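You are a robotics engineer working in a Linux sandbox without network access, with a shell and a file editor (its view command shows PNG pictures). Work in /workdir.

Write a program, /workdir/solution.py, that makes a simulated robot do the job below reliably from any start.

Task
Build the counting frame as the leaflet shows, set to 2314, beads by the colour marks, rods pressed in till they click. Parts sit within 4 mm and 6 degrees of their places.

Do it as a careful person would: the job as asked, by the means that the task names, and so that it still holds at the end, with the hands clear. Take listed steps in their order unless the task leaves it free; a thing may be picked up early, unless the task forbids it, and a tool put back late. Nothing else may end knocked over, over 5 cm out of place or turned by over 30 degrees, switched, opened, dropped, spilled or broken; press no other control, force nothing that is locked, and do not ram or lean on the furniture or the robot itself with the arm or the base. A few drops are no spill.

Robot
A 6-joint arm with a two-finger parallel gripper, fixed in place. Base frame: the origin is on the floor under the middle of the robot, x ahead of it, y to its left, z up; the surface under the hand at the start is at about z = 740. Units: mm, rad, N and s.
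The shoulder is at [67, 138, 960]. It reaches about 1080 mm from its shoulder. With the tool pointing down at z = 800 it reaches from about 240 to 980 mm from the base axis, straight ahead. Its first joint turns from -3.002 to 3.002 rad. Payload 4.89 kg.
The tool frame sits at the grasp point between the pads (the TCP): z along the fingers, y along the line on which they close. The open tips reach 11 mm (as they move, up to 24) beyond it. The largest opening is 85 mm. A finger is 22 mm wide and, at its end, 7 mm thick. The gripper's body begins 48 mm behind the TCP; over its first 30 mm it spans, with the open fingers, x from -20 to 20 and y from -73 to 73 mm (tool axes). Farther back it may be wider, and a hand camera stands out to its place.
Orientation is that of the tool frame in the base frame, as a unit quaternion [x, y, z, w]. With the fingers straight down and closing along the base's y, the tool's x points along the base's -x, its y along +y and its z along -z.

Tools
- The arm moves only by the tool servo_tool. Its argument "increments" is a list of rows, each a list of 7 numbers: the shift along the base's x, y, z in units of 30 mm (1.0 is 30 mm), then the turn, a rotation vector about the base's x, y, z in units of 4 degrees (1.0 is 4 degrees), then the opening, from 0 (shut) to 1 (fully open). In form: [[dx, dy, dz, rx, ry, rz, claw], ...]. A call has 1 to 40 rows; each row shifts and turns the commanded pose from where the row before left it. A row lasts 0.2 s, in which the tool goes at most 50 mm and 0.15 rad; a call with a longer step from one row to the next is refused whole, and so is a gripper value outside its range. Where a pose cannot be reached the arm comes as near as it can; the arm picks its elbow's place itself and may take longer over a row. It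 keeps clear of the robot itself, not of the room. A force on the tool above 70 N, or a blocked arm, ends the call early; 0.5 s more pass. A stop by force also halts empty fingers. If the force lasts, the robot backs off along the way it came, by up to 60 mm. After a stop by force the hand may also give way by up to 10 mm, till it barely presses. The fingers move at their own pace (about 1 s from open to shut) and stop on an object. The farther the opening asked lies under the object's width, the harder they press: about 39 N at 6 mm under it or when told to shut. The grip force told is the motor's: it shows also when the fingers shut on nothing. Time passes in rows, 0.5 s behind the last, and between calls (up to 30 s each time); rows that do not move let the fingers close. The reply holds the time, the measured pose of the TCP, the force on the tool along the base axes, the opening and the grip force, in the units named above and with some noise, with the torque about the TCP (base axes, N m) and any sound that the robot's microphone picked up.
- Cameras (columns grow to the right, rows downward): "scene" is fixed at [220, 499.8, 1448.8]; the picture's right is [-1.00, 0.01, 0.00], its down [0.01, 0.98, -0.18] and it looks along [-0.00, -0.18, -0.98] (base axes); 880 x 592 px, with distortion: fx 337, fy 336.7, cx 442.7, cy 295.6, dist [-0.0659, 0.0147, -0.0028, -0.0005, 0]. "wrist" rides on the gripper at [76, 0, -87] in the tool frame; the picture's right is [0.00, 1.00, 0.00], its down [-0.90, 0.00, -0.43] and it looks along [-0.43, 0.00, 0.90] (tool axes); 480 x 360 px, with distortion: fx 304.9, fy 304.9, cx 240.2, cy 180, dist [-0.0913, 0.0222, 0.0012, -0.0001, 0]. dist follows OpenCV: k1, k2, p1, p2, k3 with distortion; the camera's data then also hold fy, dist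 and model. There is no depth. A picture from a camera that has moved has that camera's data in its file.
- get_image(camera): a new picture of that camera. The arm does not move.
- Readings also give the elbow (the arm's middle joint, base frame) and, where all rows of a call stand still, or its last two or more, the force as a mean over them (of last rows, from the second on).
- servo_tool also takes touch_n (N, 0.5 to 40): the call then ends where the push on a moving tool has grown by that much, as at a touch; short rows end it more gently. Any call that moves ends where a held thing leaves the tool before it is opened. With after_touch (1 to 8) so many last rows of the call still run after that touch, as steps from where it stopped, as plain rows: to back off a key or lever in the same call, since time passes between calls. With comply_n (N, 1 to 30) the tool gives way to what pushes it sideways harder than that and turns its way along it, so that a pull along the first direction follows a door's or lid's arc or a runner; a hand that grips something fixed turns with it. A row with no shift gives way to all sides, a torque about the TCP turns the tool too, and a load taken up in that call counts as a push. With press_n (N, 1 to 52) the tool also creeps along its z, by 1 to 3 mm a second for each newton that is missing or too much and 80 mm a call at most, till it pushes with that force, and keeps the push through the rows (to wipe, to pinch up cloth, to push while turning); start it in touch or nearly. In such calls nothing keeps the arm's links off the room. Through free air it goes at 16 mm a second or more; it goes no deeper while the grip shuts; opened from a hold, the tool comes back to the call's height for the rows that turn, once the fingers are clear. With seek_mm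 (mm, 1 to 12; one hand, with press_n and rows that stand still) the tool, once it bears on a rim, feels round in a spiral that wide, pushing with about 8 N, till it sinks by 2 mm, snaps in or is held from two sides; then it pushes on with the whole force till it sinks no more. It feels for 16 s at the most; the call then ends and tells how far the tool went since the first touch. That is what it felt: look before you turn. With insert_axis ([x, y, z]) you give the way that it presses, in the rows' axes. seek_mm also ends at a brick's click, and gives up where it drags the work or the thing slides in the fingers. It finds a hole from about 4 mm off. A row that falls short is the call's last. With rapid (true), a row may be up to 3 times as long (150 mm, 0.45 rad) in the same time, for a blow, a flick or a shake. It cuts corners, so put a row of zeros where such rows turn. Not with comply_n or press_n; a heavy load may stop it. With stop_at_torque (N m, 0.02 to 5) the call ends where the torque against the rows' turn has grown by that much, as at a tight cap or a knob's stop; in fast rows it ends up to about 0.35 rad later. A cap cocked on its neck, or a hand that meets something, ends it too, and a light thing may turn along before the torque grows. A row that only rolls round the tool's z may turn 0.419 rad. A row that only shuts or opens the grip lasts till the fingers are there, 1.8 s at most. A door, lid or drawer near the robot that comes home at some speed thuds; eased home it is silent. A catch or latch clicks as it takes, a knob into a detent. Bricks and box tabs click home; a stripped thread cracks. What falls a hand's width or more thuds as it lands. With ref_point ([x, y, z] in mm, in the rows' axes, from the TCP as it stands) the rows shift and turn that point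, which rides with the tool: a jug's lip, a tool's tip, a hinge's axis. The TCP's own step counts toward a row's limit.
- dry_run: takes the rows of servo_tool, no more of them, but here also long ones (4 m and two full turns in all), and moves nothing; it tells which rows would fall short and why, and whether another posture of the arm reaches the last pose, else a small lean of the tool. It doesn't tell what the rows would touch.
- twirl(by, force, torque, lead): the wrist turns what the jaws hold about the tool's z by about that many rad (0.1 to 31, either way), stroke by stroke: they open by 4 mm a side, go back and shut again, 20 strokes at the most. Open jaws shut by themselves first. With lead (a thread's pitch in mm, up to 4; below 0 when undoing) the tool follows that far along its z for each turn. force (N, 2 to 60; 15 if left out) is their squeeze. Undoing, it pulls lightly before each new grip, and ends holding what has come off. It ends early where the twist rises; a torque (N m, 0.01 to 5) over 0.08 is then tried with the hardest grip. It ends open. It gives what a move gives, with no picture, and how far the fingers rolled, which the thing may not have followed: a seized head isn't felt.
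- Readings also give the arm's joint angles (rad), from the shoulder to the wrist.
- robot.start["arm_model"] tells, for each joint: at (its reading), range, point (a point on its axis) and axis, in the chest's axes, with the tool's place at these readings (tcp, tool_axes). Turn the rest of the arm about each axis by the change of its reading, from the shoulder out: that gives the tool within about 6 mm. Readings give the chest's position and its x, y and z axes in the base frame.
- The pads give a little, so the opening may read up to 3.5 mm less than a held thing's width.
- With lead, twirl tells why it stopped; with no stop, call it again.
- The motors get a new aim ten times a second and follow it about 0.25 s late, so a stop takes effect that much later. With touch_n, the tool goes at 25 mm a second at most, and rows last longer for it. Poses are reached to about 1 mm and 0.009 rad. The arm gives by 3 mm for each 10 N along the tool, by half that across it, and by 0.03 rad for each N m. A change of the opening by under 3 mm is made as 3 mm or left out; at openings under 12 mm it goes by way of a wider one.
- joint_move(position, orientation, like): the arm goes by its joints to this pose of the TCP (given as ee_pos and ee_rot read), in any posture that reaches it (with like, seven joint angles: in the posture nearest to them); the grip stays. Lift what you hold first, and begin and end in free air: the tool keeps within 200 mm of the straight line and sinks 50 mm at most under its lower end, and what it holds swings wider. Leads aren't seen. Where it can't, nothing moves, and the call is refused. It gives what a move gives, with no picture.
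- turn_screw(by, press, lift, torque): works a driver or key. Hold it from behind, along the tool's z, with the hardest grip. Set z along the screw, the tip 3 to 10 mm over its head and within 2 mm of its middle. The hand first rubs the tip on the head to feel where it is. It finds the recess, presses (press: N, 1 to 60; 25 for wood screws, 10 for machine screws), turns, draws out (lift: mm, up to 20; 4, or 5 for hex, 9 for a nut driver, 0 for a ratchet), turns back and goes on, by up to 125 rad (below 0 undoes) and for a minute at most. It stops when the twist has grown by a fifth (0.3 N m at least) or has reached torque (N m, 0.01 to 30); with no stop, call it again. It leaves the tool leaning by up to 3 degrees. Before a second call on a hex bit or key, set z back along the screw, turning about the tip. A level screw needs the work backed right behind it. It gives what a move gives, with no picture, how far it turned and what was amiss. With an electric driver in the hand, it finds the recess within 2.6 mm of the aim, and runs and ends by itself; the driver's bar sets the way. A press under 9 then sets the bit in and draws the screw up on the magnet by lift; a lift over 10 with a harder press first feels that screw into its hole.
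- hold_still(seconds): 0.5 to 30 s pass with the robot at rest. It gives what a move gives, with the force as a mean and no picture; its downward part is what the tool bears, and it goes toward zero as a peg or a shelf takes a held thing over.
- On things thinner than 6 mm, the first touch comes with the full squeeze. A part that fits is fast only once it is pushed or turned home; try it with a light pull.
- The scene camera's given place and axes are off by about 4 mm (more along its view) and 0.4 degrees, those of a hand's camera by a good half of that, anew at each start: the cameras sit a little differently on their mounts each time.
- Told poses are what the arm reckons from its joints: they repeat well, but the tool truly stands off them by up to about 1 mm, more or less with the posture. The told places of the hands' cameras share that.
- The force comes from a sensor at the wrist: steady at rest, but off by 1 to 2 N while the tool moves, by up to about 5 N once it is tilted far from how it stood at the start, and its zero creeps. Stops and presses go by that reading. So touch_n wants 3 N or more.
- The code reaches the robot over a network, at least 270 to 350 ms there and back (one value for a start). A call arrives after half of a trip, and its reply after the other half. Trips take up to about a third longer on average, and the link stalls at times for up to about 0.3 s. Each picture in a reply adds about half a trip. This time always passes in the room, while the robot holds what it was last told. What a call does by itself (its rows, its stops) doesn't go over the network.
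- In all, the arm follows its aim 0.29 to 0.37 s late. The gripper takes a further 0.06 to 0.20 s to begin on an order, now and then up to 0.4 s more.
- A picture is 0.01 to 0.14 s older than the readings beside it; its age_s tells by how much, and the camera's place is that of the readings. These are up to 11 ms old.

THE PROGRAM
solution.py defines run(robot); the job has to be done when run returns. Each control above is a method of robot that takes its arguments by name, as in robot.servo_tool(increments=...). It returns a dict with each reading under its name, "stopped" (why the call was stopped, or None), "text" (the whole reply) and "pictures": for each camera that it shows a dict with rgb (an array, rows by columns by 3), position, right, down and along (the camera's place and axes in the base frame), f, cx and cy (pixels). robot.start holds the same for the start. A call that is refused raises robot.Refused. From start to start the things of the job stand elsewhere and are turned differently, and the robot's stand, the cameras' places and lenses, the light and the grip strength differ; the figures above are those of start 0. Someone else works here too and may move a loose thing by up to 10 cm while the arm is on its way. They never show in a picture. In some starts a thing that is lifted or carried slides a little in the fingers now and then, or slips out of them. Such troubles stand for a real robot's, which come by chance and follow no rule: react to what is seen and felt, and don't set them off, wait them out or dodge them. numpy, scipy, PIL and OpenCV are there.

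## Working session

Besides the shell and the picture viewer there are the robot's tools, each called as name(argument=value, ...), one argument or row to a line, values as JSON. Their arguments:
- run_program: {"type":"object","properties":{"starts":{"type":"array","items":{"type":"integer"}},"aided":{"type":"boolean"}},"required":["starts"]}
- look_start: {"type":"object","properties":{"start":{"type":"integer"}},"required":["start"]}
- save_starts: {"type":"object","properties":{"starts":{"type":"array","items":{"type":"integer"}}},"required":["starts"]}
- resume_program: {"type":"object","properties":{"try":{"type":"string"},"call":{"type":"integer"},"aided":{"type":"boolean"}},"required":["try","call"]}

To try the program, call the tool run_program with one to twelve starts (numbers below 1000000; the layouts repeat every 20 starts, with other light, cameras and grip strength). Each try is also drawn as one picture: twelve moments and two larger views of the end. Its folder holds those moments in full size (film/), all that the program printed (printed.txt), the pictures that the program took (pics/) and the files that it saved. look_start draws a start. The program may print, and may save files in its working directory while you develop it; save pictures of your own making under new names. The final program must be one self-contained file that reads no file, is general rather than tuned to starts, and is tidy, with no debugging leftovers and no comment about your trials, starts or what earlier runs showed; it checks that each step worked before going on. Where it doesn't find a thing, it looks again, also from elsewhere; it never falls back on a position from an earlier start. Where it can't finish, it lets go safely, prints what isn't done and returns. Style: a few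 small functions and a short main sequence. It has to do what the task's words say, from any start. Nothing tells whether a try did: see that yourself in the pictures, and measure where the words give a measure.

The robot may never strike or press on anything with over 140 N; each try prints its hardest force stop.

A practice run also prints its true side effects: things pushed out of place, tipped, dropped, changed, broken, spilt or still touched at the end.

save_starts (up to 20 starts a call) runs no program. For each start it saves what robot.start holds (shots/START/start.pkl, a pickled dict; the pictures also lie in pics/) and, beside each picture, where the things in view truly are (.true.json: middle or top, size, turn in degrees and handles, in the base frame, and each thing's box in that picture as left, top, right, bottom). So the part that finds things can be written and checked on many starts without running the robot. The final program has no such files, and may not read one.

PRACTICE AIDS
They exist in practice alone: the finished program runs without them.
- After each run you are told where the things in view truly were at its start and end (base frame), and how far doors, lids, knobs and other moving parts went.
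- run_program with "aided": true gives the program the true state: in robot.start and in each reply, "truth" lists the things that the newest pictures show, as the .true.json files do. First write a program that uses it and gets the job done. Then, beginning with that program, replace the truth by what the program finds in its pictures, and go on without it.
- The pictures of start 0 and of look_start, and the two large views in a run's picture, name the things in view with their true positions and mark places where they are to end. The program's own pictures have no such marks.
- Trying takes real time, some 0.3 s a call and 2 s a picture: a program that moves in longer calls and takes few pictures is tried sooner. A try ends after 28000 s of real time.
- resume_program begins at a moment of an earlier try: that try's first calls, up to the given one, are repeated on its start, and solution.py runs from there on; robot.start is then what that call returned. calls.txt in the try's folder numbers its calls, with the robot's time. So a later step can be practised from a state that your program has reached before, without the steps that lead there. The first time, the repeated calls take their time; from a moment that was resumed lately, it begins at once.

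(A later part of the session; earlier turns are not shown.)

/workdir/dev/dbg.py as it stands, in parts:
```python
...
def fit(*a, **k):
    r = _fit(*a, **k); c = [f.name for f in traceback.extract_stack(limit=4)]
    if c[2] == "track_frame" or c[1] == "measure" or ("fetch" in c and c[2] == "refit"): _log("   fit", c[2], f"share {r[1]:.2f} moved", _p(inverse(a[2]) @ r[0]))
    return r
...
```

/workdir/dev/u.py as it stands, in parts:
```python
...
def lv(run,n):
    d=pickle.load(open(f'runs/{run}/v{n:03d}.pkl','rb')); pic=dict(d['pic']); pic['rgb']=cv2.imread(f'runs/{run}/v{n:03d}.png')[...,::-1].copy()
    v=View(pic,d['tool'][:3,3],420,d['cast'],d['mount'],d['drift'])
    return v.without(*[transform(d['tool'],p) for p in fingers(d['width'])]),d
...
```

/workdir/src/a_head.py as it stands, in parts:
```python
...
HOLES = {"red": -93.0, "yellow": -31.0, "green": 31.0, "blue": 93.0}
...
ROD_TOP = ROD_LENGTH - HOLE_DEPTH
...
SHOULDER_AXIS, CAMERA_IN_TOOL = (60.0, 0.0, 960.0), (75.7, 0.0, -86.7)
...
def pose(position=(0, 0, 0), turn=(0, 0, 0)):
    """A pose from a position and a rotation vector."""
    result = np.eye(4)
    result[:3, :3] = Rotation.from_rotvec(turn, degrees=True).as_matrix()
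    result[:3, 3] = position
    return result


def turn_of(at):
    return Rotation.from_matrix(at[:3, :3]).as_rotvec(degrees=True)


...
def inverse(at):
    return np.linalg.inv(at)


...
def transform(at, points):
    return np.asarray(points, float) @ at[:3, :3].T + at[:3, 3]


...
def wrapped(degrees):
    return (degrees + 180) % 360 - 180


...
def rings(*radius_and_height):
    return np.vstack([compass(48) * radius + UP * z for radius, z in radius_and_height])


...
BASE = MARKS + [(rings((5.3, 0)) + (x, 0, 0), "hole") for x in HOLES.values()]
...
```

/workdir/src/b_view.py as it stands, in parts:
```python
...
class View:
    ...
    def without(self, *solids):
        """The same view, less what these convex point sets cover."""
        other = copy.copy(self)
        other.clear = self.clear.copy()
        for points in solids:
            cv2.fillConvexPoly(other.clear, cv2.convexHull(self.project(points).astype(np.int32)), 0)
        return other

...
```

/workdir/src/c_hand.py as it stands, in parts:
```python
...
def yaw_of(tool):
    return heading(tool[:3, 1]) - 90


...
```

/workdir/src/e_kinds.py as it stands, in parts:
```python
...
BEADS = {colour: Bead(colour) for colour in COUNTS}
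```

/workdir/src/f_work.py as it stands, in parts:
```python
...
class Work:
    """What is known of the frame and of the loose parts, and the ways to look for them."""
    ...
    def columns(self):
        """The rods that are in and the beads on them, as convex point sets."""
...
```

```bash
cd /workdir && awk -F'[][ ]' '$2>=335 && $2<=520' runs/018_start112/log.txt | grep -v "servo\|settle" | cut -c1-220 | head -120
```

```text
[336 643] carry []  ((351, -65) 27) ((352, -65) 45) ((93, -95) 45) ((93, -95) 171)
[337 643]    fit best_fit share 0.97 moved [-0.54  0.27 -1.18] [0.19 0.64 0.01]
[337 643]    fit track_frame share 0.96 moved [-0.99  0.37  0.01] [-0.    0.   -0.11]
[337 643] measure [-95] held [-0.37  0.21 14.32] [0.19 0.64 0.01] frame [624.08 486.99 780.45] [ -0.     0.   -44.54]
[340 649] feel [3] left 50.6 err [ 0.17 -0.08 50.64]
[341 651] feel [9] left 49.5 err [ 0.17 -0.18 49.54]
[345 657] feel [3] left 50.7 err [-0.46 -0.23 50.74]
[346 660] feel [9] left 41.0 err [ 0.04 -0.93 41.04]
[349 665] feel [3] left 53.0 err [-0.3  -0.22 53.04]
[350 667] feel [9] left 52.3 err [-0.5   0.38 52.34]
[353 672] feel [3] left 41.2 err [-0.08  0.69 41.24]
[354 674] feel [9] left 40.9 err [-0.08  0.69 40.94]
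[358 680] feel [3] left 48.9 err [-1.19 -0.65 48.84]
[359 682] feel [9] left 48.6 err [-0.99 -0.65 48.54]
[363 688] feel [3] left 47.6 err [ 0.01 -0.38 47.64]
[364 690] feel [9] left 46.8 err [ 0.21 -1.08 46.84]
[368 695] feel [3] left 53.2 err [ 0.13  0.43 53.24]
[369 697] feel [9] left 53.1 err [ 0.03  0.63 53.14]
[370 698] add_bead ['blue', 4] RAISED Retry('the part does not go in')
[372 701] carry []  2) 150) ((91, 0) 156) ((91, 0) 152) ((91, 0) 150) ((97, 0) 156) ((97, 0) 152) ((97, 0) 150) ((97, 0) 163) ((97, 0) 172) ((94, -95) 171)
[373 701]    fit best_fit share 1.00 moved [-3.5  -0.13 -1.46] [ 0.21 19.31 -0.02]
[373 701]    fit track_frame share 0.99 moved [ 0.66 -0.24  0.01] [-0.    0.   -0.13]
[374 704] carry []  ((96, -95) 167)
[375 704]    fit best_fit share 0.98 moved [ 0.01  0.33 -0.15] [-0.06  0.36 -0.01]
[375 704]    fit track_frame share 0.99 moved [0.11 1.   0.05] [-0.    0.   -0.12]
[375 704] measure [-95] held [ 0.97  0.37 12.02] [ 0.34 20.31 -0.07] frame [625.17 487.   780.5 ] [ -0.     0.   -44.79]
[380 712] feel [3] left 51.4 err [ 0.7  -1.19 51.39]
[381 714] feel [9] left 51.3 err [ 0.3  -1.49 51.29]
[385 720] feel [3] left 53.8 err [-0.13 -0.25 53.79]
[386 721] feel [9] left 54.1 err [ 0.57 -0.35 54.09]
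[391 728] feel [3] left 52.2 err [-0.06  0.27 52.19]
[392 730] feel [9] left 50.9 err [ 0.54 -0.13 50.89]
[395 735] feel [3] left 51.2 err [ 0.96 -0.63 51.19]
[396 737] feel [9] left 51.0 err [ 1.16 -0.53 50.99]
[400 742] feel [3] left 53.5 err [ 0.64 -0.05 53.49]
[401 744] feel [9] left 53.2 err [ 0.64 -0.25 53.19]
[406 750] feel [3] left 53.9 err [ 0.63  0.2  53.89]
[407 752] feel [9] left 53.9 err [ 0.63  0.1  53.89]
[410 757] feel [3] left 51.4 err [ 0.37 -0.08 51.39]
[411 759] feel [9] left 51.1 err [ 0.17 -0.18 51.09]
[412 760] add_bead ['blue', 4] RAISED Retry('the part does not go in')
[418 777] feel [3] left 11.2 err [ 0.2  -0.08 11.17]
[421 781] put_down [] (144, -121, 41)
[421 781] add_bead ['blue', 4] RAISED Retry('the bead sat crooked in the fingers')
[424 787] choose_grasp [] part (168, -119, -29) tilt 10 yaw -0 held [-0.  -0.  15.5] [ 0. -0. -0.] crowd -0.0
[427 791]    fit refit share 0.96 moved [-2.19 -0.03  5.89] [ 0.18  9.39 -0.  ]
[428 794] feel [5, 5] left 1.3 err [0.72 0.18 1.1 ]
[430 798] fetch ['blue'] 38.0
[433 804] carry []  ((168, -122) 36) ((169, -122) 45) ((93, -95) 45) ((93, -95) 172)
[434 804]    fit best_fit share 0.95 moved [0.83 0.79 0.08] [-0.08  0.2  -0.  ]
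[434 804]    fit track_frame share 0.96 moved [-0.27 -1.06  0.02] [-0.    0.    0.21]
[434 804] measure [-95] held [ 0.89  0.82 15.58] [-0.08  0.2  -0.  ] frame [624.24 486.43 780.52] [  0.     0.   -44.58]
[439 813] feel [3] left 51.2 err [-0.04 -0.5  51.2 ]
[440 815] feel [9] left 49.8 err [-0.14 -0.1  49.8 ]
[443 819] feel [3] left 50.9 err [ 0.33 -0.15 50.9 ]
[444 822] feel [9] left 49.6 err [ 0.63 -0.35 49.6 ]
[447 826] feel [3] left 49.8 err [-0.51  0.75 49.8 ]
[448 829] feel [9] left 41.0 err [-0.61 -0.35 41.  ]
[453 836] feel [3] left 40.8 err [ 0.81 -0.03 40.8 ]
[454 838] feel [9] left 40.1 err [ 0.81 -0.03 40.1 ]
[457 843] feel [3] left 49.3 err [-0.59 -0.27 49.3 ]
[458 845] feel [9] left 48.1 err [-0.99 -0.87 48.1 ]
[461 850] feel [3] left 48.6 err [ 0.3  -0.11 48.6 ]
[462 852] feel [9] left 41.3 err [-0.4  -0.51 41.3 ]
[467 859] feel [3] left 55.0 err [ 0.92  0.3  55.  ]
[468 861] feel [9] left 54.7 err [ 0.82  0.7  54.7 ]
[469 862] add_bead ['blue', 4] RAISED Retry('the part does not go in')
[471 865] carry []  2) 153) ((89, 1) 157) ((89, 1) 153) ((95, 1) 157) ((95, 1) 153) ((95, 1) 151) ((95, 1) 149) ((95, 1) 164) ((95, 1) 172) ((92, -94) 172)
[472 865]    fit best_fit share 0.86 moved [-10.4   -0.2    0.99] [-0.33 38.45  0.06]
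[472 865]    fit track_frame share 0.97 moved [0.98 0.32 0.01] [-0.    0.    0.18]
[473 868] carry []  ((101, -94) 166)
[474 868]    fit best_fit share 0.80 moved [ 0.48 -0.51 -0.17] [-0.01  0.35  0.09]
[474 868]    fit best_fit share 0.80 moved [ 0.42 -0.51 -6.04] [-0.01  0.25  0.08]
[474 868]    fit best_fit share 0.00 moved [-0.  0.  0.] [-0.  0.  0.]
[474 868]    fit best_fit share 0.00 moved [-0.  0.  0.] [-0.  0.  0.]
[474 868]    fit best_fit share 0.80 moved [ 0.55 -0.51 -0.19] [-0.02 -5.57  0.09]
[474 868]    fit best_fit share 0.80 moved [ 0.45 -0.51 -0.18] [0.   6.3  0.09]
[474 868]    fit best_fit share 0.61 moved [ 3.37 -0.16 -3.48] [0.06 5.43 0.  ]
[474 868]    fit best_fit share 0.80 moved [ 0.37 -0.51 -0.09] [ 0.02 20.12  0.08]
[474 868]    fit track_frame share 0.97 moved [0.11 2.09 0.05] [-0.    0.   -0.36]
[474 868] measure [-95] held [ 0.53  0.2  12.47] [-0.45 39.    0.16] frame [626.7  487.39 780.59] [  0.     0.   -44.76]
[479 876] feel [3] left 51.3 err [-0.39  0.34 51.28]
[480 878] feel [9] left 50.7 err [ 0.01 -0.36 50.68]
[483 883] feel [3] left 52.0 err [-0.03 -0.31 51.98]
[484 884] feel [9] left 51.4 err [ 0.87 -0.91 51.38]
[489 891] feel [3] left 50.4 err [ 0.24 -0.7  50.38]
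[490 893] feel [9] left 50.5 err [ 0.34 -0.7  50.48]
[495 902] feel [3] left 1.3 err [ 0.57 -0.59  0.98]
[499 910]    fit track_frame share 0.99 moved [ 0.93 -2.13 -0.  ] [-0.   0.   0.5]
[499 910] count_stack ['blue'] 4
[499 910] add_bead ['blue', 4] 
[501 912] choose_grasp [] part (-3, -135, -23) tilt 1 yaw -87 held [-40.    0.   16.6] [ 0. -0. -0.] crowd -0.0
[504 918]    fit refit share 1.00 moved [ 0.14  0.05 -0.17] [-0.   -0.74 -0.26]
[505 922] feel [5, 5] left 0.2 err [-0.05  0.21  0.09]
[507 925] fetch ['Bar'] 24.0
[510 930] carry []  ((-43, -137) 36) ((-42, -137) 45) ((-40, -110) 45) ((-40, -110) 172)
[511 930]    fit best_fit share 1.00 moved [-0.46  0.08  0.87] [-0.06  0.63 -0.28]
[511 930]    fit track_frame share 0.99 moved [-0.78 -0.36 -0.04] [ 0.    0.   -0.06]
[512 931] carry []  ((-40, -110) 172)
[513 931]    fit best_fit share 1.00 moved [ 0.33  0.12 -0.37] [-0.11 -0.15 -0.09]
[513 931]    fit track_frame share 0.98 moved [-0.11 -0.03 -0.04] [0.   0.   0.01]
[513 931] measure [0, -110] held [-40.     0.52  17.43] [-0.18  0.48 -0.37] frame [624.94 485.57 780.51] [  0.     0.   -44.31]
[518 940] feel [3] left 11.2 err [ 0.33 -0.06 11.19]
[519 942] feel [9] left 2.5 err [ 0.73 -0.06  2.39]
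```

```bash
cd /workdir && grep -h "carry" runs/018_start110/log.txt | cut -c1-200 | head -50; cat dev/show.py dev/u.py
```

```text
[32 60] carry []  ((-214, 18) 43) ((-213, 18) 95) ((-93, -46) 95) ((-93, -46) 62)
[58 103] carry []  ((-266, 19) 44) ((-266, 20) 95) ((-266, -46) 95) ((-31, -46) 95) ((-31, -46) 62)
[80 142] carry []  ((-214, 72) 42) ((-214, 72) 173) ((31, -47) 172) ((31, -47) 62)
[102 182] carry []  ((-267, 71) 43) ((-266, 71) 173) ((93, -48) 172) ((93, -48) 62)
[104 184] carry []  ((93, -48) 62)
[106 186] carry []  ((93, -39) 62)
[108 188] carry []  ((93, -59) 62)
[133 234] carry []  ((-293, -190) 36) ((-293, -190) 45) ((-93, -95) 45) ((-93, -95) 171)
[155 275] carry []  ((194, 61) 36) ((194, 61) 70) ((194, -95) 70) ((-93, -95) 70) ((-93, -95) 171)
[176 314] carry []  ((191, -139) 36) ((191, -140) 45) ((-31, -95) 45) ((-31, -95) 171)
[198 355] carry []  ((-270, -66) 34) ((-270, -66) 45) ((-270, -95) 45) ((-31, -95) 45) ((-31, -95) 171)
[219 395] carry []  ((307, 0) 35) ((307, 0) 45) ((307, -95) 45) ((-31, -95) 45) ((-31, -95) 171)
[241 439] carry []  ((309, 82) 35) ((310, 82) 45) ((310, -95) 45) ((32, -95) 45) ((32, -95) 171)
[261 478] carry []  ((-185, -152) 36) ((-184, -152) 45) ((93, -95) 45) ((93, -95) 171)
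[280 515] carry []  ((-191, -75) 35) ((-192, -75) 95) ((93, -95) 95) ((93, -95) 171)
[299 558] carry []  ((329, -91) 27) ((329, -91) 45) ((93, -95) 45) ((93, -95) 171)
[321 598] carry []  ((195, -40) 35) ((195, -40) 45) ((195, -95) 45) ((93, -95) 45) ((93, -95) 171)
[342 635] carry []  ((-40, -137) 34) ((-40, -137) 45) ((-40, -110) 45) ((-40, -110) 171)
import sys,cv2,numpy as np,glob
ims=[]
for a in sys.argv[2:]:
    s,n=a.split(':'); ns=sorted(int(f[-7:-4]) for f in glob.glob(f'runs/{sys.argv[1]}_start{s}/v*.png'))
    n=max(k for k in ns if k<=int(n)); im=cv2.imread(f'runs/{sys.argv[1]}_start{s}/v{n:03d}.png')
    im=(255*(im/255/max(np.percentile(im,99)/255,.3)).clip(0,1)**.8).astype(np.uint8)
    cv2.putText(im,f'{s}:{n}',(5,20),0,.6,(0,0,255),2); ims.append(im)
while len(ims)%3 and len(ims)>3: ims.append(ims[0]*0)
cv2.imwrite('dev/a.png',np.vstack([np.hstack(ims[i:i+3]) for i in range(0,len(ims),3)]))
exec(open('dev/t.py').read())
def lv(run,n):
    d=pickle.load(open(f'runs/{run}/v{n:03d}.pkl','rb')); pic=dict(d['pic']); pic['rgb']=cv2.imread(f'runs/{run}/v{n:03d}.png')[...,::-1].copy()
    v=View(pic,d['tool'][:3,3],420,d['cast'],d['mount'],d['drift'])
    return v.without(*[transform(d['tool'],p) for p in fingers(d['width'])]),d
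def P(T): return f"{T[:3,3]} z{T[:3,2]}"
```

```bash
cd /workdir && cat dev/t22.py; python3 dev/t22.py 018; python3 dev/t22.py 017; python3 dev/show.py 018 112:315 112:337 112:373 112:434 112:472 112:499; awk -F'[][ ]' '$2>=255 && $2<=340' runs/018_start112/log.txt | grep -v "servo" | cut -c1-200 | head -90
```

```text
exec(open('dev/u.py').read())
import re,sys
for run in sorted(glob.glob(f'runs/{sys.argv[1]}_start*')):
    L=open(run+'/log.txt').read().split('\n'); out=[]
    for i,l in enumerate(L):
        if 'measure [-85]' in l and 'RAISED' not in l:
            seq=[]
            for m in L[i+1:]:
                if 'feel' in m: seq.append(float(re.search(r'left ([\d.]+)',m)[1]))
                if 'add_bead' in m or 'count_stack' in m: break
            c=next(m for m in L[i:] if 'add_bead' in m); c=re.search(r"'(\w)",c)[1]
            out.append(c+('.' if len(seq)==1 else str(len(seq))))
    print(run[5:],' '.join(out))
018_start110 
018_start111 
018_start112 
018_start113 
018_start114 
018_start115 
017_start100 r. r. y. y. y. g. b. b. b. b.
017_start101 r. r. y. y. y. g. b. b. b. b.
017_start106 r. r. y. y. y. g. b. b. b. b.
[255 482]    fit best_fit share 0.94 moved [-0.83  0.22 -0.68] [0.15 0.87 0.  ]
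[255 482]    fit track_frame share 0.98 moved [-1.47  0.19  0.02] [-0.   0.  -0.1]
[255 482] measure [-95] held [-0.6   0.18 14.82] [0.15 0.87 0.  ] frame [623.86 486.56 780.39] [ -0.    0.  -44.7]
[259 489] settle [] err [ 0.   -1.12 -0.3 ] 0.40 load 1.33
[260 491] feel [3] left 63.5 err [ 0.4  -0.92 63.5 ]
[262 501] feel [9] left 1.2 err [ 0.3  -0.92 -0.7 ]
[266 508]    fit track_frame share 0.99 moved [ 1.23 -0.33  0.  ] [-0.    0.    0.12]
[266 508] count_stack ['blue'] 1
[266 508] add_bead ['blue', 1] 
[268 512] choose_grasp [] part (-192, -73, -23) tilt 0 yaw -0 held [ 0.   0.  15.5] [-0.  0. -0.] crowd -0.0
[271 516]    fit refit share 0.98 moved [-0.67 -0.02  0.47] [0.66 0.08 0.  ]
[272 519] feel [5, 5] left 0.9 err [ 0.25 -0.4  -0.8 ]
[274 523] fetch ['blue'] 38.0
[277 530] carry []  ((-191, -74) 35) ((-191, -74) 95) ((93, -95) 95) ((93, -95) 171)
[278 530]    fit best_fit share 0.96 moved [ 0.29  0.55 -2.34] [ 0.09  1.13 -0.01]
[278 530]    fit track_frame share 0.97 moved [-1.22  0.36  0.02] [-0.   0.  -0.1]
[279 532] carry []  ((93, -94) 171)
[280 532]    fit best_fit share 0.95 moved [-0.35 -0.16  1.03] [ 0.04 -0.26 -0.  ]
[280 532]    fit track_frame share 0.99 moved [0.01 0.15 0.01] [-0.    0.   -0.04]
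[280 532] measure [-95] held [ 0.18  0.36 14.19] [ 0.12  0.87 -0.01] frame [623.99 486.67 780.42] [ -0.     0.   -44.72]
[284 538] settle [] err [-0.17 -0.19 -0.02] 0.07 load 0.24
[285 540] feel [3] left 63.9 err [ 0.33 -0.79 63.88]
[286 543] feel [9] left 62.8 err [-0.47  0.01 62.78]
[290 548] settle [] err [ 0.8  -0.25 -0.02] 0.28 load 1.02
[291 550] feel [3] left 63.2 err [ 1.    0.35 63.18]
[292 551] feel [9] left 63.0 err [ 1.2  -0.05 62.98]
[295 555] settle [] err [0.07 0.16 1.78] 0.07 load 0.23
[296 558] feel [3] left 49.0 err [-0.03 -0.64 48.98]
[297 565] feel [9] left 2.8 err [ 0.27 -0.44  2.78]
[301 574]    fit track_frame share 0.99 moved [0.91 0.11 0.01] [-0.   0.   0.3]
[301 574] count_stack ['blue'] 2
[301 574] add_bead ['blue', 2] 
[303 576] choose_grasp [] part (195, -41, -23) tilt 0 yaw -0 held [-0.   0.  15.5] [0. 0. 0.] crowd -0.0
[306 580]    fit refit share 0.98 moved [-1.34 -0.14  0.13] [-0.48  0.33 -0.  ]
[307 584] feel [5, 5] left 0.8 err [ 0.24 -0.09 -0.8 ]
[309 588] fetch ['blue'] 38.0
[313 596] carry []  ((196, -42) 34) ((196, -42) 45) ((196, -95) 45) ((93, -95) 45) ((93, -95) 171)
[314 596]    fit best_fit share 0.95 moved [ 0.08  0.44 -0.99] [0.27 0.86 0.  ]
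[314 596]    fit track_frame share 0.96 moved [-1.19  0.08  0.01] [-0.    0.   -0.13]
[314 596] measure [-95] held [ 0.31  0.37 14.51] [0.27 0.86 0.  ] frame [623.92 487.   780.44] [ -0.     0.   -44.55]
[318 602] settle [] err [ 0.07 -0.64  0.05] 0.37 load 0.82
[319 604] feel [3] left 63.3 err [ 0.27 -0.84 63.25]
[321 614] feel [9] left 1.0 err [ 0.07 -1.04 -0.05]
[325 622]    fit track_frame share 1.00 moved [ 1.12 -0.26  0.  ] [-0.    0.    0.12]
[325 622] count_stack ['blue'] 3
[325 622] add_bead ['blue', 3] 
[327 625] choose_grasp [] part (351, -63, -31) tilt 0 yaw -1 held [ 0.   0.  15.5] [-0.  0. -0.] crowd -0.0
[330 629]    fit refit share 1.00 moved [-1.33 -0.27  0.68] [-0.61 -0.1   0.  ]
[331 633] feel [5, 5] left 0.9 err [-0.78 -0.43  0.1 ]
[333 636] fetch ['blue'] 37.6
[336 643] carry []  ((351, -65) 27) ((352, -65) 45) ((93, -95) 45) ((93, -95) 171)
[337 643]    fit best_fit share 0.97 moved [-0.54  0.27 -1.18] [0.19 0.64 0.01]
[337 643]    fit track_frame share 0.96 moved [-0.99  0.37  0.01] [-0.    0.   -0.11]
[337 643] measure [-95] held [-0.37  0.21 14.32] [0.19 0.64 0.01] frame [624.08 486.99 780.45] [ -0.     0.   -44.54]
[339 647] settle [] err [-0.03 -0.18  4.24] 0.19 load 0.20
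[340 649] feel [3] left 50.6 err [ 0.17 -0.08 50.64]
```

View /workdir/dev/a.png

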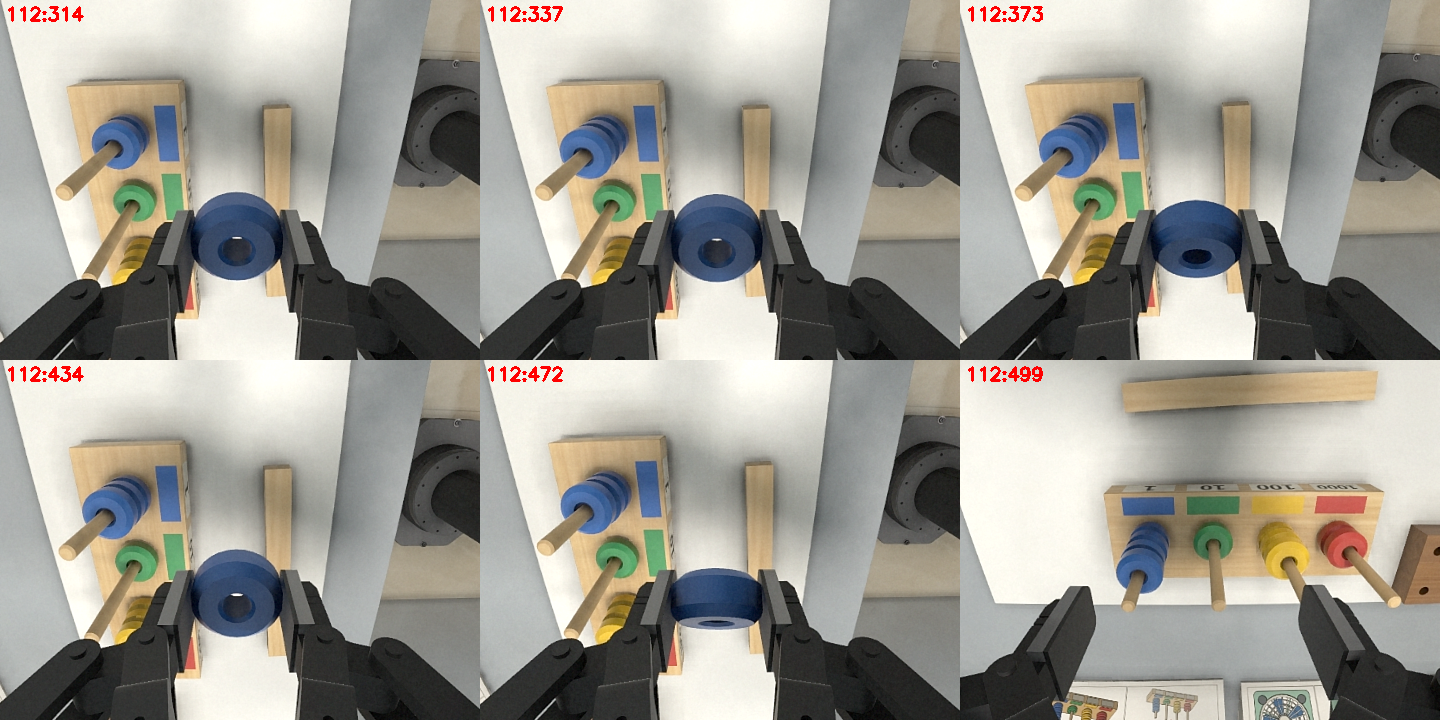

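```bash
cd /workdir && sed -i "s/'measure \[-85\]' in l/re.search(r'measure \\\\[-[89]5\\\\]',l)/" dev/t22.py && python3 dev/t22.py 018; python3 dev/t22.py 015; python3 dev/t22.py 014;  grep -h "fit_mount" runs/018_*/log.txt runs/017_*/log.txt; for s in 110 111 112 113 114 115; do echo $s; grep -h "track_frame" runs/018_start$s/log.txt | awk '{printf "%s ", $0}' | grep -o "moved \[[^]]*\]" | tr -d '[]' | awk '{printf "(%.1f %.1f) ", $2,$3}'; echo; done
```

```text
018_start110 r. r. y. y. y. g. b. b. b. b.
018_start111 r. r. y. y. y. g. b. b. b. b.
018_start112 r. r. y. y. y. g2 b2 b6 b2 b14 b14 b14 b7
018_start113 r. r. y. y. y. g2 b. b. b. b.
018_start114 r. r2 y. y. y. g. b. b. b. b.
018_start115 r. r. y. y. y. g. b. b. b. b.
015_start1 r0 r. r. y. y. y. g. b. b. b. b.
015_start10 r.
015_start14 r. r. y. y. y. g. b0 b. b. b. b.
015_start15 r14 r2 r. y. y. y. g. b. b. b. b0 b.
015_start19 
015_start2 r0 r. r. y. y. y. g. b. b. b. b.
015_start20 r2 r. y. y2 y. g. b. b. b. b.
015_start53 r. r. y. y0 y. y. g. b. b. b. b.
014_start1 r0 r.
014_start10 
014_start15 
014_start17 r.
014_start19 r. r. y. y0
014_start20 
014_start3 r. r. y0 y. y. y. g. b. b. b. b.
014_start6 r. r. y2 y. y. g. b. b. b. b.
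[14 25] fit_mount [] [ 2.08 -2.14 -0.12] [ 0.06  0.07 -0.2 ] [590.79 590.53 780.56] [ -0.     0.   -44.94]
[14 26] fit_mount [] [0.05 2.16 1.25] [ 0.04 -0.08  0.16] [484.33 485.42 780.31] [ -0.    -0.   -44.99]
[14 26] fit_mount [] [ 2.15  0.27 -2.79] [-0.07 -0.11  0.09] [626.7  485.17 780.9 ] [  0.     0.   -44.54]
[14 26] fit_mount [] [ 1.27 -0.33  0.23] [ 0.07  0.01 -0.1 ] [694.86 484.5  781.16] [ -0.     0.   -44.94]
[14 25] fit_mount [] [-0.4   0.27 -2.51] [-0.02  0.09  0.18] [627.   483.68 779.59] [ -0.   0. -45.]
[14 25] fit_mount [] [ 0.22 -1.62 -0.56] [-0.22  0.08 -0.01] [518.13 448.31 780.17] [ -0.     0.   -45.12]
[14 23] fit_mount [] [ 2.13 -0.06 -1.13] [ 0.   -0.07  0.01] [448.46 519.68 780.08] [ -0.     0.   -44.83]
[14 23] fit_mount [] [-0.06 -0.39 -1.62] [-0.19  0.17 -0.04] [555.33 412.39 780.46] [ -0.     0.   -45.03]
[14 23] fit_mount [] [-0.6   1.7  -0.14] [ 0.01 -0.19 -0.03] [556.14 483.92 780.09] [ -0.     0.   -45.01]
110
(0.2 0.1) (-0.0 -0.0) (-0.0 -0.1) (0.2 0.1) (-0.2 0.2) (0.1 -0.0) (0.1 -0.0) (-0.2 -0.0) (0.1 -0.1) (0.1 0.1) (-0.0 -0.2) (-0.2 0.3) (0.1 -0.3) (-0.0 0.4) (0.4 -0.4) (-0.4 0.3) (0.1 -0.1) (-0.1 0.3) (0.2 -0.3) (0.0 0.2) (-0.0 -0.2) (-0.1 0.2) (-0.1 -0.5) (0.3 0.9) (-0.3 -0.7) (0.2 0.4) (-0.3 -0.2) (0.0 0.3) (-0.1 -0.5) (-0.0 0.7) 
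111
(-0.4 -0.0) (-0.0 -0.0) (0.2 0.2) (-0.3 -0.2) (0.4 0.1) (-0.1 0.1) (0.3 0.3) (-0.1 0.0) (-0.1 -0.1) (0.3 0.1) (-0.2 -0.1) (-0.1 0.2) (0.4 -0.4) (-0.1 0.2) (-0.1 -0.1) (0.1 -0.1) (-0.0 0.3) (-0.2 -0.3) (0.4 0.4) (-0.2 -0.2) (0.2 -0.1) (-0.2 0.1) (-0.1 0.0) (-0.2 0.1) (0.4 -0.1) (-0.1 -0.1) (0.2 0.1) 
112
(-0.2 -0.0) (-0.0 0.0) (-0.5 0.6) (-0.1 -0.3) (0.1 -0.1) (0.1 -0.4) (-0.2 -0.3) (-0.8 0.6) (0.6 0.5) (-0.2 -0.7) (0.5 0.6) (-1.0 -0.7) (0.8 0.3) (-0.4 -0.3) (0.3 0.5) (-0.5 -0.6) (0.8 0.7) (-1.1 0.7) (0.8 -0.8) (-1.5 0.2) (1.2 -0.3) (-1.2 0.4) (0.0 0.1) (0.9 0.1) (-1.2 0.1) (1.1 -0.3) (-1.0 0.4) (0.7 -0.2) (0.1 1.0) (-0.3 -1.1) (1.0 0.3) (0.1 2.1) (0.9 -2.1) (-0.8 -0.4) (-0.1 -0.0) 
113
(-0.1 0.4) (-0.0 -0.0) (-0.0 0.3) (0.1 -0.3) (-0.1 0.1) (-0.0 0.1) (0.2 -0.2) (-0.2 -0.1) (-0.6 0.4) (0.5 -0.2) (-0.1 0.1) (-0.2 -0.1) (0.2 0.1) (-0.1 0.1) (-0.1 -0.3) (0.3 0.2) (-0.5 0.0) (0.3 0.0) (0.1 -0.1) (-0.2 0.0) (-0.1 0.2) (0.6 0.1) (-0.4 -0.0) (0.0 0.1) (-0.3 -0.2) (0.3 0.2) (-0.0 -0.4) (0.1 0.5) (-0.1 -0.5) (-0.2 0.3) (0.2 -0.4) (-0.0 0.4) 
114
(-0.3 -1.1) (-0.0 0.0) (-0.0 0.2) (0.0 0.1) (-0.2 -0.1) (0.2 -0.2) (0.2 0.2) (-0.1 0.1) (0.1 -0.1) (-0.2 0.0) (0.3 -0.1) (-0.2 0.4) (0.0 -0.3) (0.1 0.1) (0.0 -0.1) (-0.1 0.2) (-0.2 -0.1) (0.4 -0.1) (-0.4 0.3) (0.1 -0.5) (0.0 0.3) (0.3 -0.2) (-0.5 0.5) (0.4 -0.6) (-0.3 0.5) (0.0 -0.3) (-0.1 -0.1) 
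115
(-0.1 -0.4) (-0.0 0.0) (0.2 -0.2) (-0.2 0.4) (0.1 0.0) (-0.1 0.2) (0.5 -0.6) (-0.4 0.3) (0.4 -0.4) (-0.2 0.5) (-0.0 -0.2) (0.2 0.1) (-0.4 -0.3) (-0.0 0.5) (0.3 -0.2) (-0.1 -0.0) (0.0 0.4) (-0.1 -0.2) (0.1 0.3) (-0.1 -0.3) (0.1 0.2) (0.1 -0.0) (-0.0 0.1) (0.0 -0.3) (-0.0 0.3) (0.2 0.0) (-0.0 -0.3) 
```

```bash
cd /workdir && awk -F'[][ ]' '($2>=236 && $2<=370) || ($2>=435 && $2<=470)' runs/018_start112/log.txt | grep "servo {'touch\|measure\|add_bead" | sed "s/stopped.*//; s/servo {'touch_n'://" | cut -c1-130; ls runs/018_start112 | head; sed -n 340,346p runs/018_start112/calls.txt | cut -c1-400
```

```text
[237 444]     4.0} [647.5 463.7 912.8] F [0.2, -0.5, -0.5] w 36.4 
[238 452]     9} [648.1 463.5 854. ] F [1.6, -3.5, 1.0] w 36.4  []
[239 454]     9} [647.8 463.4 849.9] F [1.7, -3.5, 1.1] w 36.4  []
[243 461] add_bead ['green', 1] 
[249 472]     5} [386.1 507.9 772.2] F [0.5, -0.8, 0.1] w 52.4  []
[255 482] measure [-95] held [-0.6   0.18 14.82] [0.15 0.87 0.  ] frame [623.86 486.56 780.39] [ -0.    0.  -44.7]
[260 491]     4.0} [691.1 419.8 911.7] F [0.3, -0.8, 0.1] w 38.0 
[261 500]     9} [690.7 419.5 851.9] F [1.0, -0.7, 0.5] w 38.0  []
[262 501]     9} [691.  419.8 847.5] F [1.9, -2.9, 0.9] w 38.0  []
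[266 508] add_bead ['blue', 1] 
[272 519]     5} [436.5 567.3 771.7] F [0.2, -0.1, -0.1] w 52.0  []
[280 532] measure [-95] held [ 0.18  0.36 14.19] [ 0.12  0.87 -0.01] frame [623.99 486.67 780.42] [ -0.     0.   -44.72]
[285 540]     4.0} [690.7 420.7 911.5] F [0.1, -0.6, 0.5] w 38.0 
[286 543]     9} [689.9 421.5 910.4] F [0.2, 0.1, -0.2] w 38.0 
[291 550]     4.0} [690.3 422.9 910.8] F [-0.6, -0.5, 0.8] w 38.0 
[292 551]     9} [690.5 422.5 910.6] F [-0.7, -0.5, 0.8] w 38.0 
[296 558]     4.0} [691.4 419.8 896.6] F [-1.0, -2.1, -1.3] w 38.0 
[297 565]     9} [691.7 420.  850.4] F [0.2, -3.6, 2.1] w 38.0  []
[301 574] add_bead ['blue', 2] 
[307 584]     5} [735.  319.  771.7] F [0.2, -0.7, -0.1] w 52.4  []
[314 596] measure [-95] held [ 0.31  0.37 14.51] [0.27 0.86 0.  ] frame [623.92 487.   780.44] [ -0.     0.   -44.55]
[319 604]     4.0} [690.7 421.3 911.2] F [0.9, -1.4, -0.6] w 38.0 
[320 613]     9} [690.5 421.2 852.1] F [2.3, -4.1, 2.1] w 38.0  []
[321 614]     9} [690.5 421.1 847.9] F [2.3, -3.3, 1.8] w 38.0  []
[325 622] add_bead ['blue', 3] 
[331 633]     5} [830.1 193.6 764.6] F [0.4, -0.7, 0.0] w 52.4  []
[337 643] measure [-95] held [-0.37  0.21 14.32] [0.19 0.64 0.01] frame [624.08 486.99 780.45] [ -0.     0.   -44.54]
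[340 649]     4.0} [691.1 421.5 911.4] F [-0.3, -0.6, -0.4] w 37.6 
[341 651]     9} [691.1 421.4 910.3] F [-1.0, -1.0, 0.1] w 37.6 
[345 657]     4.0} [689.4 422.4 911.5] F [-0.2, -0.5, -0.5] w 37.6 
[346 660]     9} [689.9 421.7 901.8] F [0.5, -2.1, -0.2] w 36.4 
[349 665]     4.0} [691.7 420.3 913.8] F [-1.4, -0.4, 0.8] w 36.4 
[350 667]     9} [691.5 420.9 913.1] F [-2.5, -0.1, 1.1] w 36.4 
[353 672]     4.0} [689.8 421.2 902. ] F [0.1, 0.7, -0.6] w 36.4 
[354 674]     9} [689.8 421.2 901.7] F [-0.3, 0.2, 0.3] w 36.4 
[358 680]     4.0} [690.8 422.  909.6] F [-2.2, -0.4, 0.6] w 36.4 
[359 682]     9} [691.  422.  909.3] F [-2.4, -1.1, 1.1] w 36.4 
[363 688]     4.0} [688.8 423.3 908.4] F [-0.9, -1.3, 0.8] w 36.4 
[364 690]     9} [689.  422.6 907.6] F [-0.6, -2.1, 0.1] w 36.4 
[368 695]     4.0} [693.2 419.9 914. ] F [0.2, -0.5, 1.1] w 36.4 
[369 697]     9} [693.1 420.1 913.9] F [0.6, -0.5, 2.0] w 36.4 
[370 698] add_bead ['blue', 4] RAISED Retry('the part does not go in')
[439 813]     4.0} [690.4 421.8 913.3] F [0.2, -1.1, 0.7] w 38.0 
[440 815]     9} [690.3 422.2 911.9] F [-0.2, -2.0, 0.4] w 38.0 
[443 819]     4.0} [689.7 423.2 913. ] F [-0.7, -0.9, 0.3] w 38.0 
[444 822]     9} [690.  423.  911.7] F [-0.3, -0.5, -0.2] w 38.0 
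[447 826]     4.0} [691.  422.  911.9] F [-1.5, -0.4, -0.9] w 38.0 
[448 829]     9} [690.9 420.9 903.1] F [-1.8, -1.0, -1.0] w 37.6 
[453 836]     4.0} [690.2 421.2 902.9] F [1.9, -2.0, -0.6] w 37.6 
[454 838]     9} [690.2 421.2 902.2] F [1.6, -1.7, 0.2] w 37.6 
[457 843]     4.0} [690.9 423.1 911.4] F [-0.9, -0.1, -0.1] w 37.6 
[458 845]     9} [690.5 422.5 910.2] F [-2.3, -0.8, 0.0] w 37.6 
[461 850]     4.0} [688.6 424.3 910.7] F [-0.8, -0.5, 1.2] w 37.6 
[462 852]     9} [687.9 423.9 903.4] F [-1.1, -1.3, 1.1] w 36.4 
[467 859]     4.0} [693.5 420.5 917.1] F [-1.1, -0.3, 0.9] w 36.4 
[468 861]     9} [693.4 420.9 916.8] F [-1.7, -0.6, 1.2] w 36.4 
[469 862] add_bead ['blue', 4] RAISED Retry('the part does not go in')
calls.txt
film
film.png
log.txt
pics
printed.txt
solution.py
v002.pkl
v002.png
v004.pkl
340 649.0 s servo_tool
341 651.1 s servo_tool
342 652.3 s servo_tool
343 653.5 s servo_tool
344 654.8 s servo_tool
345 657.0 s servo_tool
346 660.1 s servo_tool
```

```bash
cd /workdir && cat > dev/t25.py <<'E'
exec(open('dev/u.py').read())
import sys
run=sys.argv[1]
ns=sorted(int(f[-7:-4]) for f in glob.glob(f'runs/{run}/v*.png'))
for n in ns:
    v,d=lv(run,n)
    if d['frame'] is None: continue
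    fr=d['frame']; 
    w=Work.__new__(Work); w.frame=fr; w.stacks=d['stacks']
    rel=transform(inverse(fr),d['tool'][:3,3])
    if abs(rel[0])>120 or rel[1]<-115 or rel[2]>220 or rel[2]<60: continue
    f,s=fit(v.without(*w.columns()),BASE,fr,(4,4,0.1,0,0,1))
    f2,s2=fit(v.without(*w.columns()),BASE,fr,(4,4,4,1,1,1))
    off=d['pic']['position']-transform(d['tool'],CAMERA_IN_TOOL)
    t=[x['centre'] for x in (d['truth'] or []) if 'base' in x['name']]
    print(n,rel.round(),round(wrapped(yaw_of(d['tool'])-w.facing)),f[:3,3],round(s,2),'free',f2[:3,3],turn_of(inverse(fr)@f2),'off',off,t)
E
python3 dev/t25.py 018_start112
```

```text
2 [  1. -20. 200.] 0 [641.96 502.75 780.  ] 0.0 free [641.96 502.75 780.  ] [ 0.  0. -0.] off [1.03 0.66 0.58] []
4 [ -0.  -0. 170.] 0 [628.22 484.43 779.62] 0.99 free [628.42 484.62 777.8 ] [-0.45  0.23  0.05] off [1.22 0.86 0.54] []
6 [ -1. -39. 110.] 0 [628.8  484.56 779.44] 0.99 free [629.2  484.95 778.28] [-0.54 -0.1   0.02] off [1.65 0.14 0.34] []
8 [ 1. -1. 90.] 90 [628.04 486.59 779.46] 0.97 free [627.41 486.8  777.55] [-0.2   0.3   0.01] off [1.41 0.17 0.27] []
10 [-0. -0. 81.] 0 [628.3  484.36 779.26] 0.95 free [628.46 484.53 778.03] [-0.61  0.17  0.05] off [2.11 0.4  0.62] []
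12 [-0.  0. 91.] -90 [625.85 483.81 779.5 ] 0.94 free [625.97 483.33 777.83] [-0.55  0.26 -0.02] off [1.46 0.66 0.41] []
14 [  0.  30. 120.] 0 [627.72 483.82 779.56] 0.98 free [627.71 483.68 778.18] [-0.17  0.39 -0.02] off [1.48 0.47 0.68] []
33 [-93. -46. 136.] 0 [625.24 485.51 780.39] 0.92 free [625.28 485.49 780.  ] [-0.67  0.08 -0.04] off [1.52 0.48 0.52] []
58 [-31. -45. 136.] 0 [624.95 485.37 780.38] 0.92 free [624.92 485.32 780.23] [-0.53  0.11  0.02] off [1.06 0.69 0.7 ] []
60 [-31. -45. 139.] 0 [625.02 485.22 780.4 ] 0.93 free [624.94 485.16 780.33] [-0.59  0.09  0.15] off [1.57 0.48 0.58] []
83 [ 30. -45. 136.] 0 [624.82 484.89 780.41] 0.92 free [624.82 484.85 780.25] [-0.43  0.08 -0.03] off [1.54 0.09 0.32] []
108 [ 92. -46. 136.] 0 [624.47 484.77 780.43] 0.92 free [624.45 484.65 780.55] [-0.25  0.12  0.05] off [1.37 0.55 0.38] []
132 [-93. -95. 164.] -90 [624.3  485.76 780.42] 0.98 free [624.96 485.61 778.98] [ 0.07 -0.16 -0.12] off [1.38 0.45 0.36] []
140 [-47. -56. 185.] 0 [625.06 485.75 780.42] 0.99 free [625.07 485.76 780.02] [-0.61 -0.05  0.09] off [1.5  0.75 0.59] []
153 [-92. -95. 164.] -90 [624.38 485.41 780.41] 0.99 free [624.7  485.37 779.49] [-0.07  0.08 -0.07] off [1.66 0.25 0.38] []
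160 [-46. -55. 185.] 0 [625.2  485.47 780.4 ] 1.0 free [625.27 485.49 780.02] [-0.33  0.09  0.11] off [1.66 0.44 0.82] []
172 [-30. -95. 164.] -90 [623.99 485.72 780.38] 1.0 free [624.15 485.72 779.79] [-0.16 -0.17 -0.08] off [1.35 0.63 0.52] []
179 [-15. -56. 184.] 1 [624.73 485.38 780.38] 0.99 free [624.75 485.4  780.  ] [-0.5  -0.02  0.06] off [1.12 0.63 0.56] []
192 [-31. -96. 163.] -90 [624.2  485.44 780.36] 1.0 free [624.44 485.51 779.33] [-0.19  0.08 -0.07] off [1.67 0.47 0.2 ] []
201 [-16. -55. 184.] 0 [624.75 485.54 780.36] 0.99 free [624.73 485.5  780.47] [0.01 0.14 0.14] off [1.11 0.78 0.5 ] []
214 [-31. -96. 163.] -90 [624.02 485.44 780.35] 1.0 free [624.13 485.4  779.97] [-0.23 -0.35 -0.15] off [1.45 0.33 0.92] []
221 [-17. -56. 186.] 0 [625.02 485.36 780.35] 0.99 free [625.   485.35 780.16] [-0.47  0.01  0.04] off [1.65 0.44 0.7 ] []
234 [ 33. -95. 165.] 90 [624.75 486.58 780.38] 1.0 free [624.7  486.5  780.68] [-0.15  0.58 -0.  ] off [1.68 0.5  0.49] []
243 [ 16. -55. 186.] 0 [624.77 485.39 780.38] 1.0 free [624.8  485.42 779.95] [-0.53  0.13  0.2 ] off [1.71 0.45 0.24] []
255 [ 93. -95. 164.] 90 [623.86 486.56 780.39] 0.98 free [623.83 486.33 781.08] [-0.17  0.3  -0.04] off [1.35 0.79 0.05] []
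266 [ 47. -55. 186.] 0 [624.49 485.46 780.39] 0.99 free [624.52 485.47 779.95] [-0.63  0.17  0.18] off [1.61 0.43 0.4 ] []
278 [ 93. -95. 163.] 90 [623.87 486.58 780.41] 0.97 free [623.8  486.33 781.26] [-0.23  0.45  0.  ] off [1.42 0.37 1.49] []
280 [ 93. -95. 162.] 90 [623.99 486.67 780.42] 0.99 free [623.91 486.57 780.84] [-0.23  0.36  0.05] off [1.4  0.56 0.41] []
301 [ 46. -54. 185.] 0 [624.71 486.11 780.43] 0.99 free [624.7  486.07 780.35] [-0.33  0.03  0.31] off [1.79 0.28 0.36] []
314 [ 93. -95. 163.] 90 [623.92 487.   780.44] 0.96 free [623.78 487.05 780.62] [-0.18  0.44 -0.02] off [1.14 0.52 0.13] []
325 [ 47. -55. 186.] 0 [624.53 486.03 780.44] 1.0 free [624.54 486.02 780.13] [-0.55  0.1   0.15] off [1.74 0.48 0.52] []
337 [ 93. -96. 163.] 90 [624.08 486.99 780.45] 0.96 free [624.   486.84 781.03] [-0.23  0.4  -0.02] off [1.5  0.58 0.53] []
373 [ 94. -96. 162.] 90 [624.39 486.36 780.46] 0.99 free [624.23 486.42 780.65] [-0.16  0.46 -0.02] off [1.95 0.7  0.59] []
375 [ 96. -94. 160.] 90 [625.17 487.   780.5 ] 0.97 free [625.29 486.4  781.56] [-0.23  0.3  -0.03] off [1.47 0.28 0.74] []
434 [ 94. -95. 164.] 90 [624.24 486.43 780.52] 0.96 free [624.22 486.19 781.16] [-0.26  0.29  0.27] off [1.16 0.22 0.8 ] []
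472 [ 92. -94. 164.] 90 [625.16 485.98 780.54] 0.97 free [625.07 485.88 781.  ] [-0.2   0.42  0.27] off [1.24 0.41 0.43] []
474 [101. -94. 158.] 90 [626.7  487.39 780.59] 0.97 free [626.89 486.75 781.44] [-0.06  0.43 -0.2 ] off [1.39 0.64 0.25] []
499 [ 46. -56. 186.] 0 [625.86 485.23 780.59] 0.99 free [625.86 485.23 780.5 ] [-0.15 -0.01  0.49] off [1.45 0.65 0.7 ] []
511 [ -40. -110.  165.] -90 [625.05 485.51 780.55] 0.99 free [625.36 485.53 779.56] [-0.32  0.   -0.05] off [1.33 0.19 0.14] []
513 [ -41. -110.  165.] -90 [624.94 485.57 780.51] 0.98 free [625.34 485.56 779.42] [-0.29 -0.09 -0.02] off [0.94 0.56 0.32] []
```

```bash
cd /workdir && cat > dev/t26.py <<'E'
exec(open('dev/u.py').read())
import re,sys
TIP=[(rings((5,-25),(5,-1.2),(3.8,0)),"wood")]
for run in sorted(sum((glob.glob(f'runs/{a}*') for a in sys.argv[1:]),[])):
    L=open(run+'/log.txt').read().split('\n'); print(run)
    for i,l in enumerate(L):
        if re.search(r'measure \[-[89]5\]',l) and 'RAISED' not in l:
            n=int(l[1:].split()[0]); v,d=lv(run[5:],n)
            c=next(m for m in L[i:] if 'add_bead' in m); c=re.search(r"'(\w+)",c)[1]
            F=None;k=0
            for m in L[i+1:]:
                if "servo {'touch" in m: F=eval(re.search(r'F (\[.*?\])',m)[1])
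                if 'feel' in m: k+=1
                if 'add_bead' in m or 'count_stack' in m: break
            if F is None: continue
            w=Work.__new__(Work); w.frame=d['frame']; w.stacks=d['stacks']
            fr,s=fit(v.without(*w.columns(),transform(d['tool']@d['held'],BEADS[c].hull)),BASE,d['frame'],(4,4,0.1,0,0,1))
            g=fr@pose((HOLES[c],0,ROD_TOP))
            t,s2=fit(v,TIP,g,(3,3,0.01,0,0,0),4)
            print(' ',n,c[0],k,'tip',(inverse(g)@t)[:2,3],round(s2,2),'F',(fr[:3,:3].T@F)[:2].round(1))
E
python3 dev/t26.py 018 | column -c 200
```

```text
bash: column: command not found
Exception ignored on flushing sys.stdout:
BrokenPipeError: [Errno 32] Broken pipe
```

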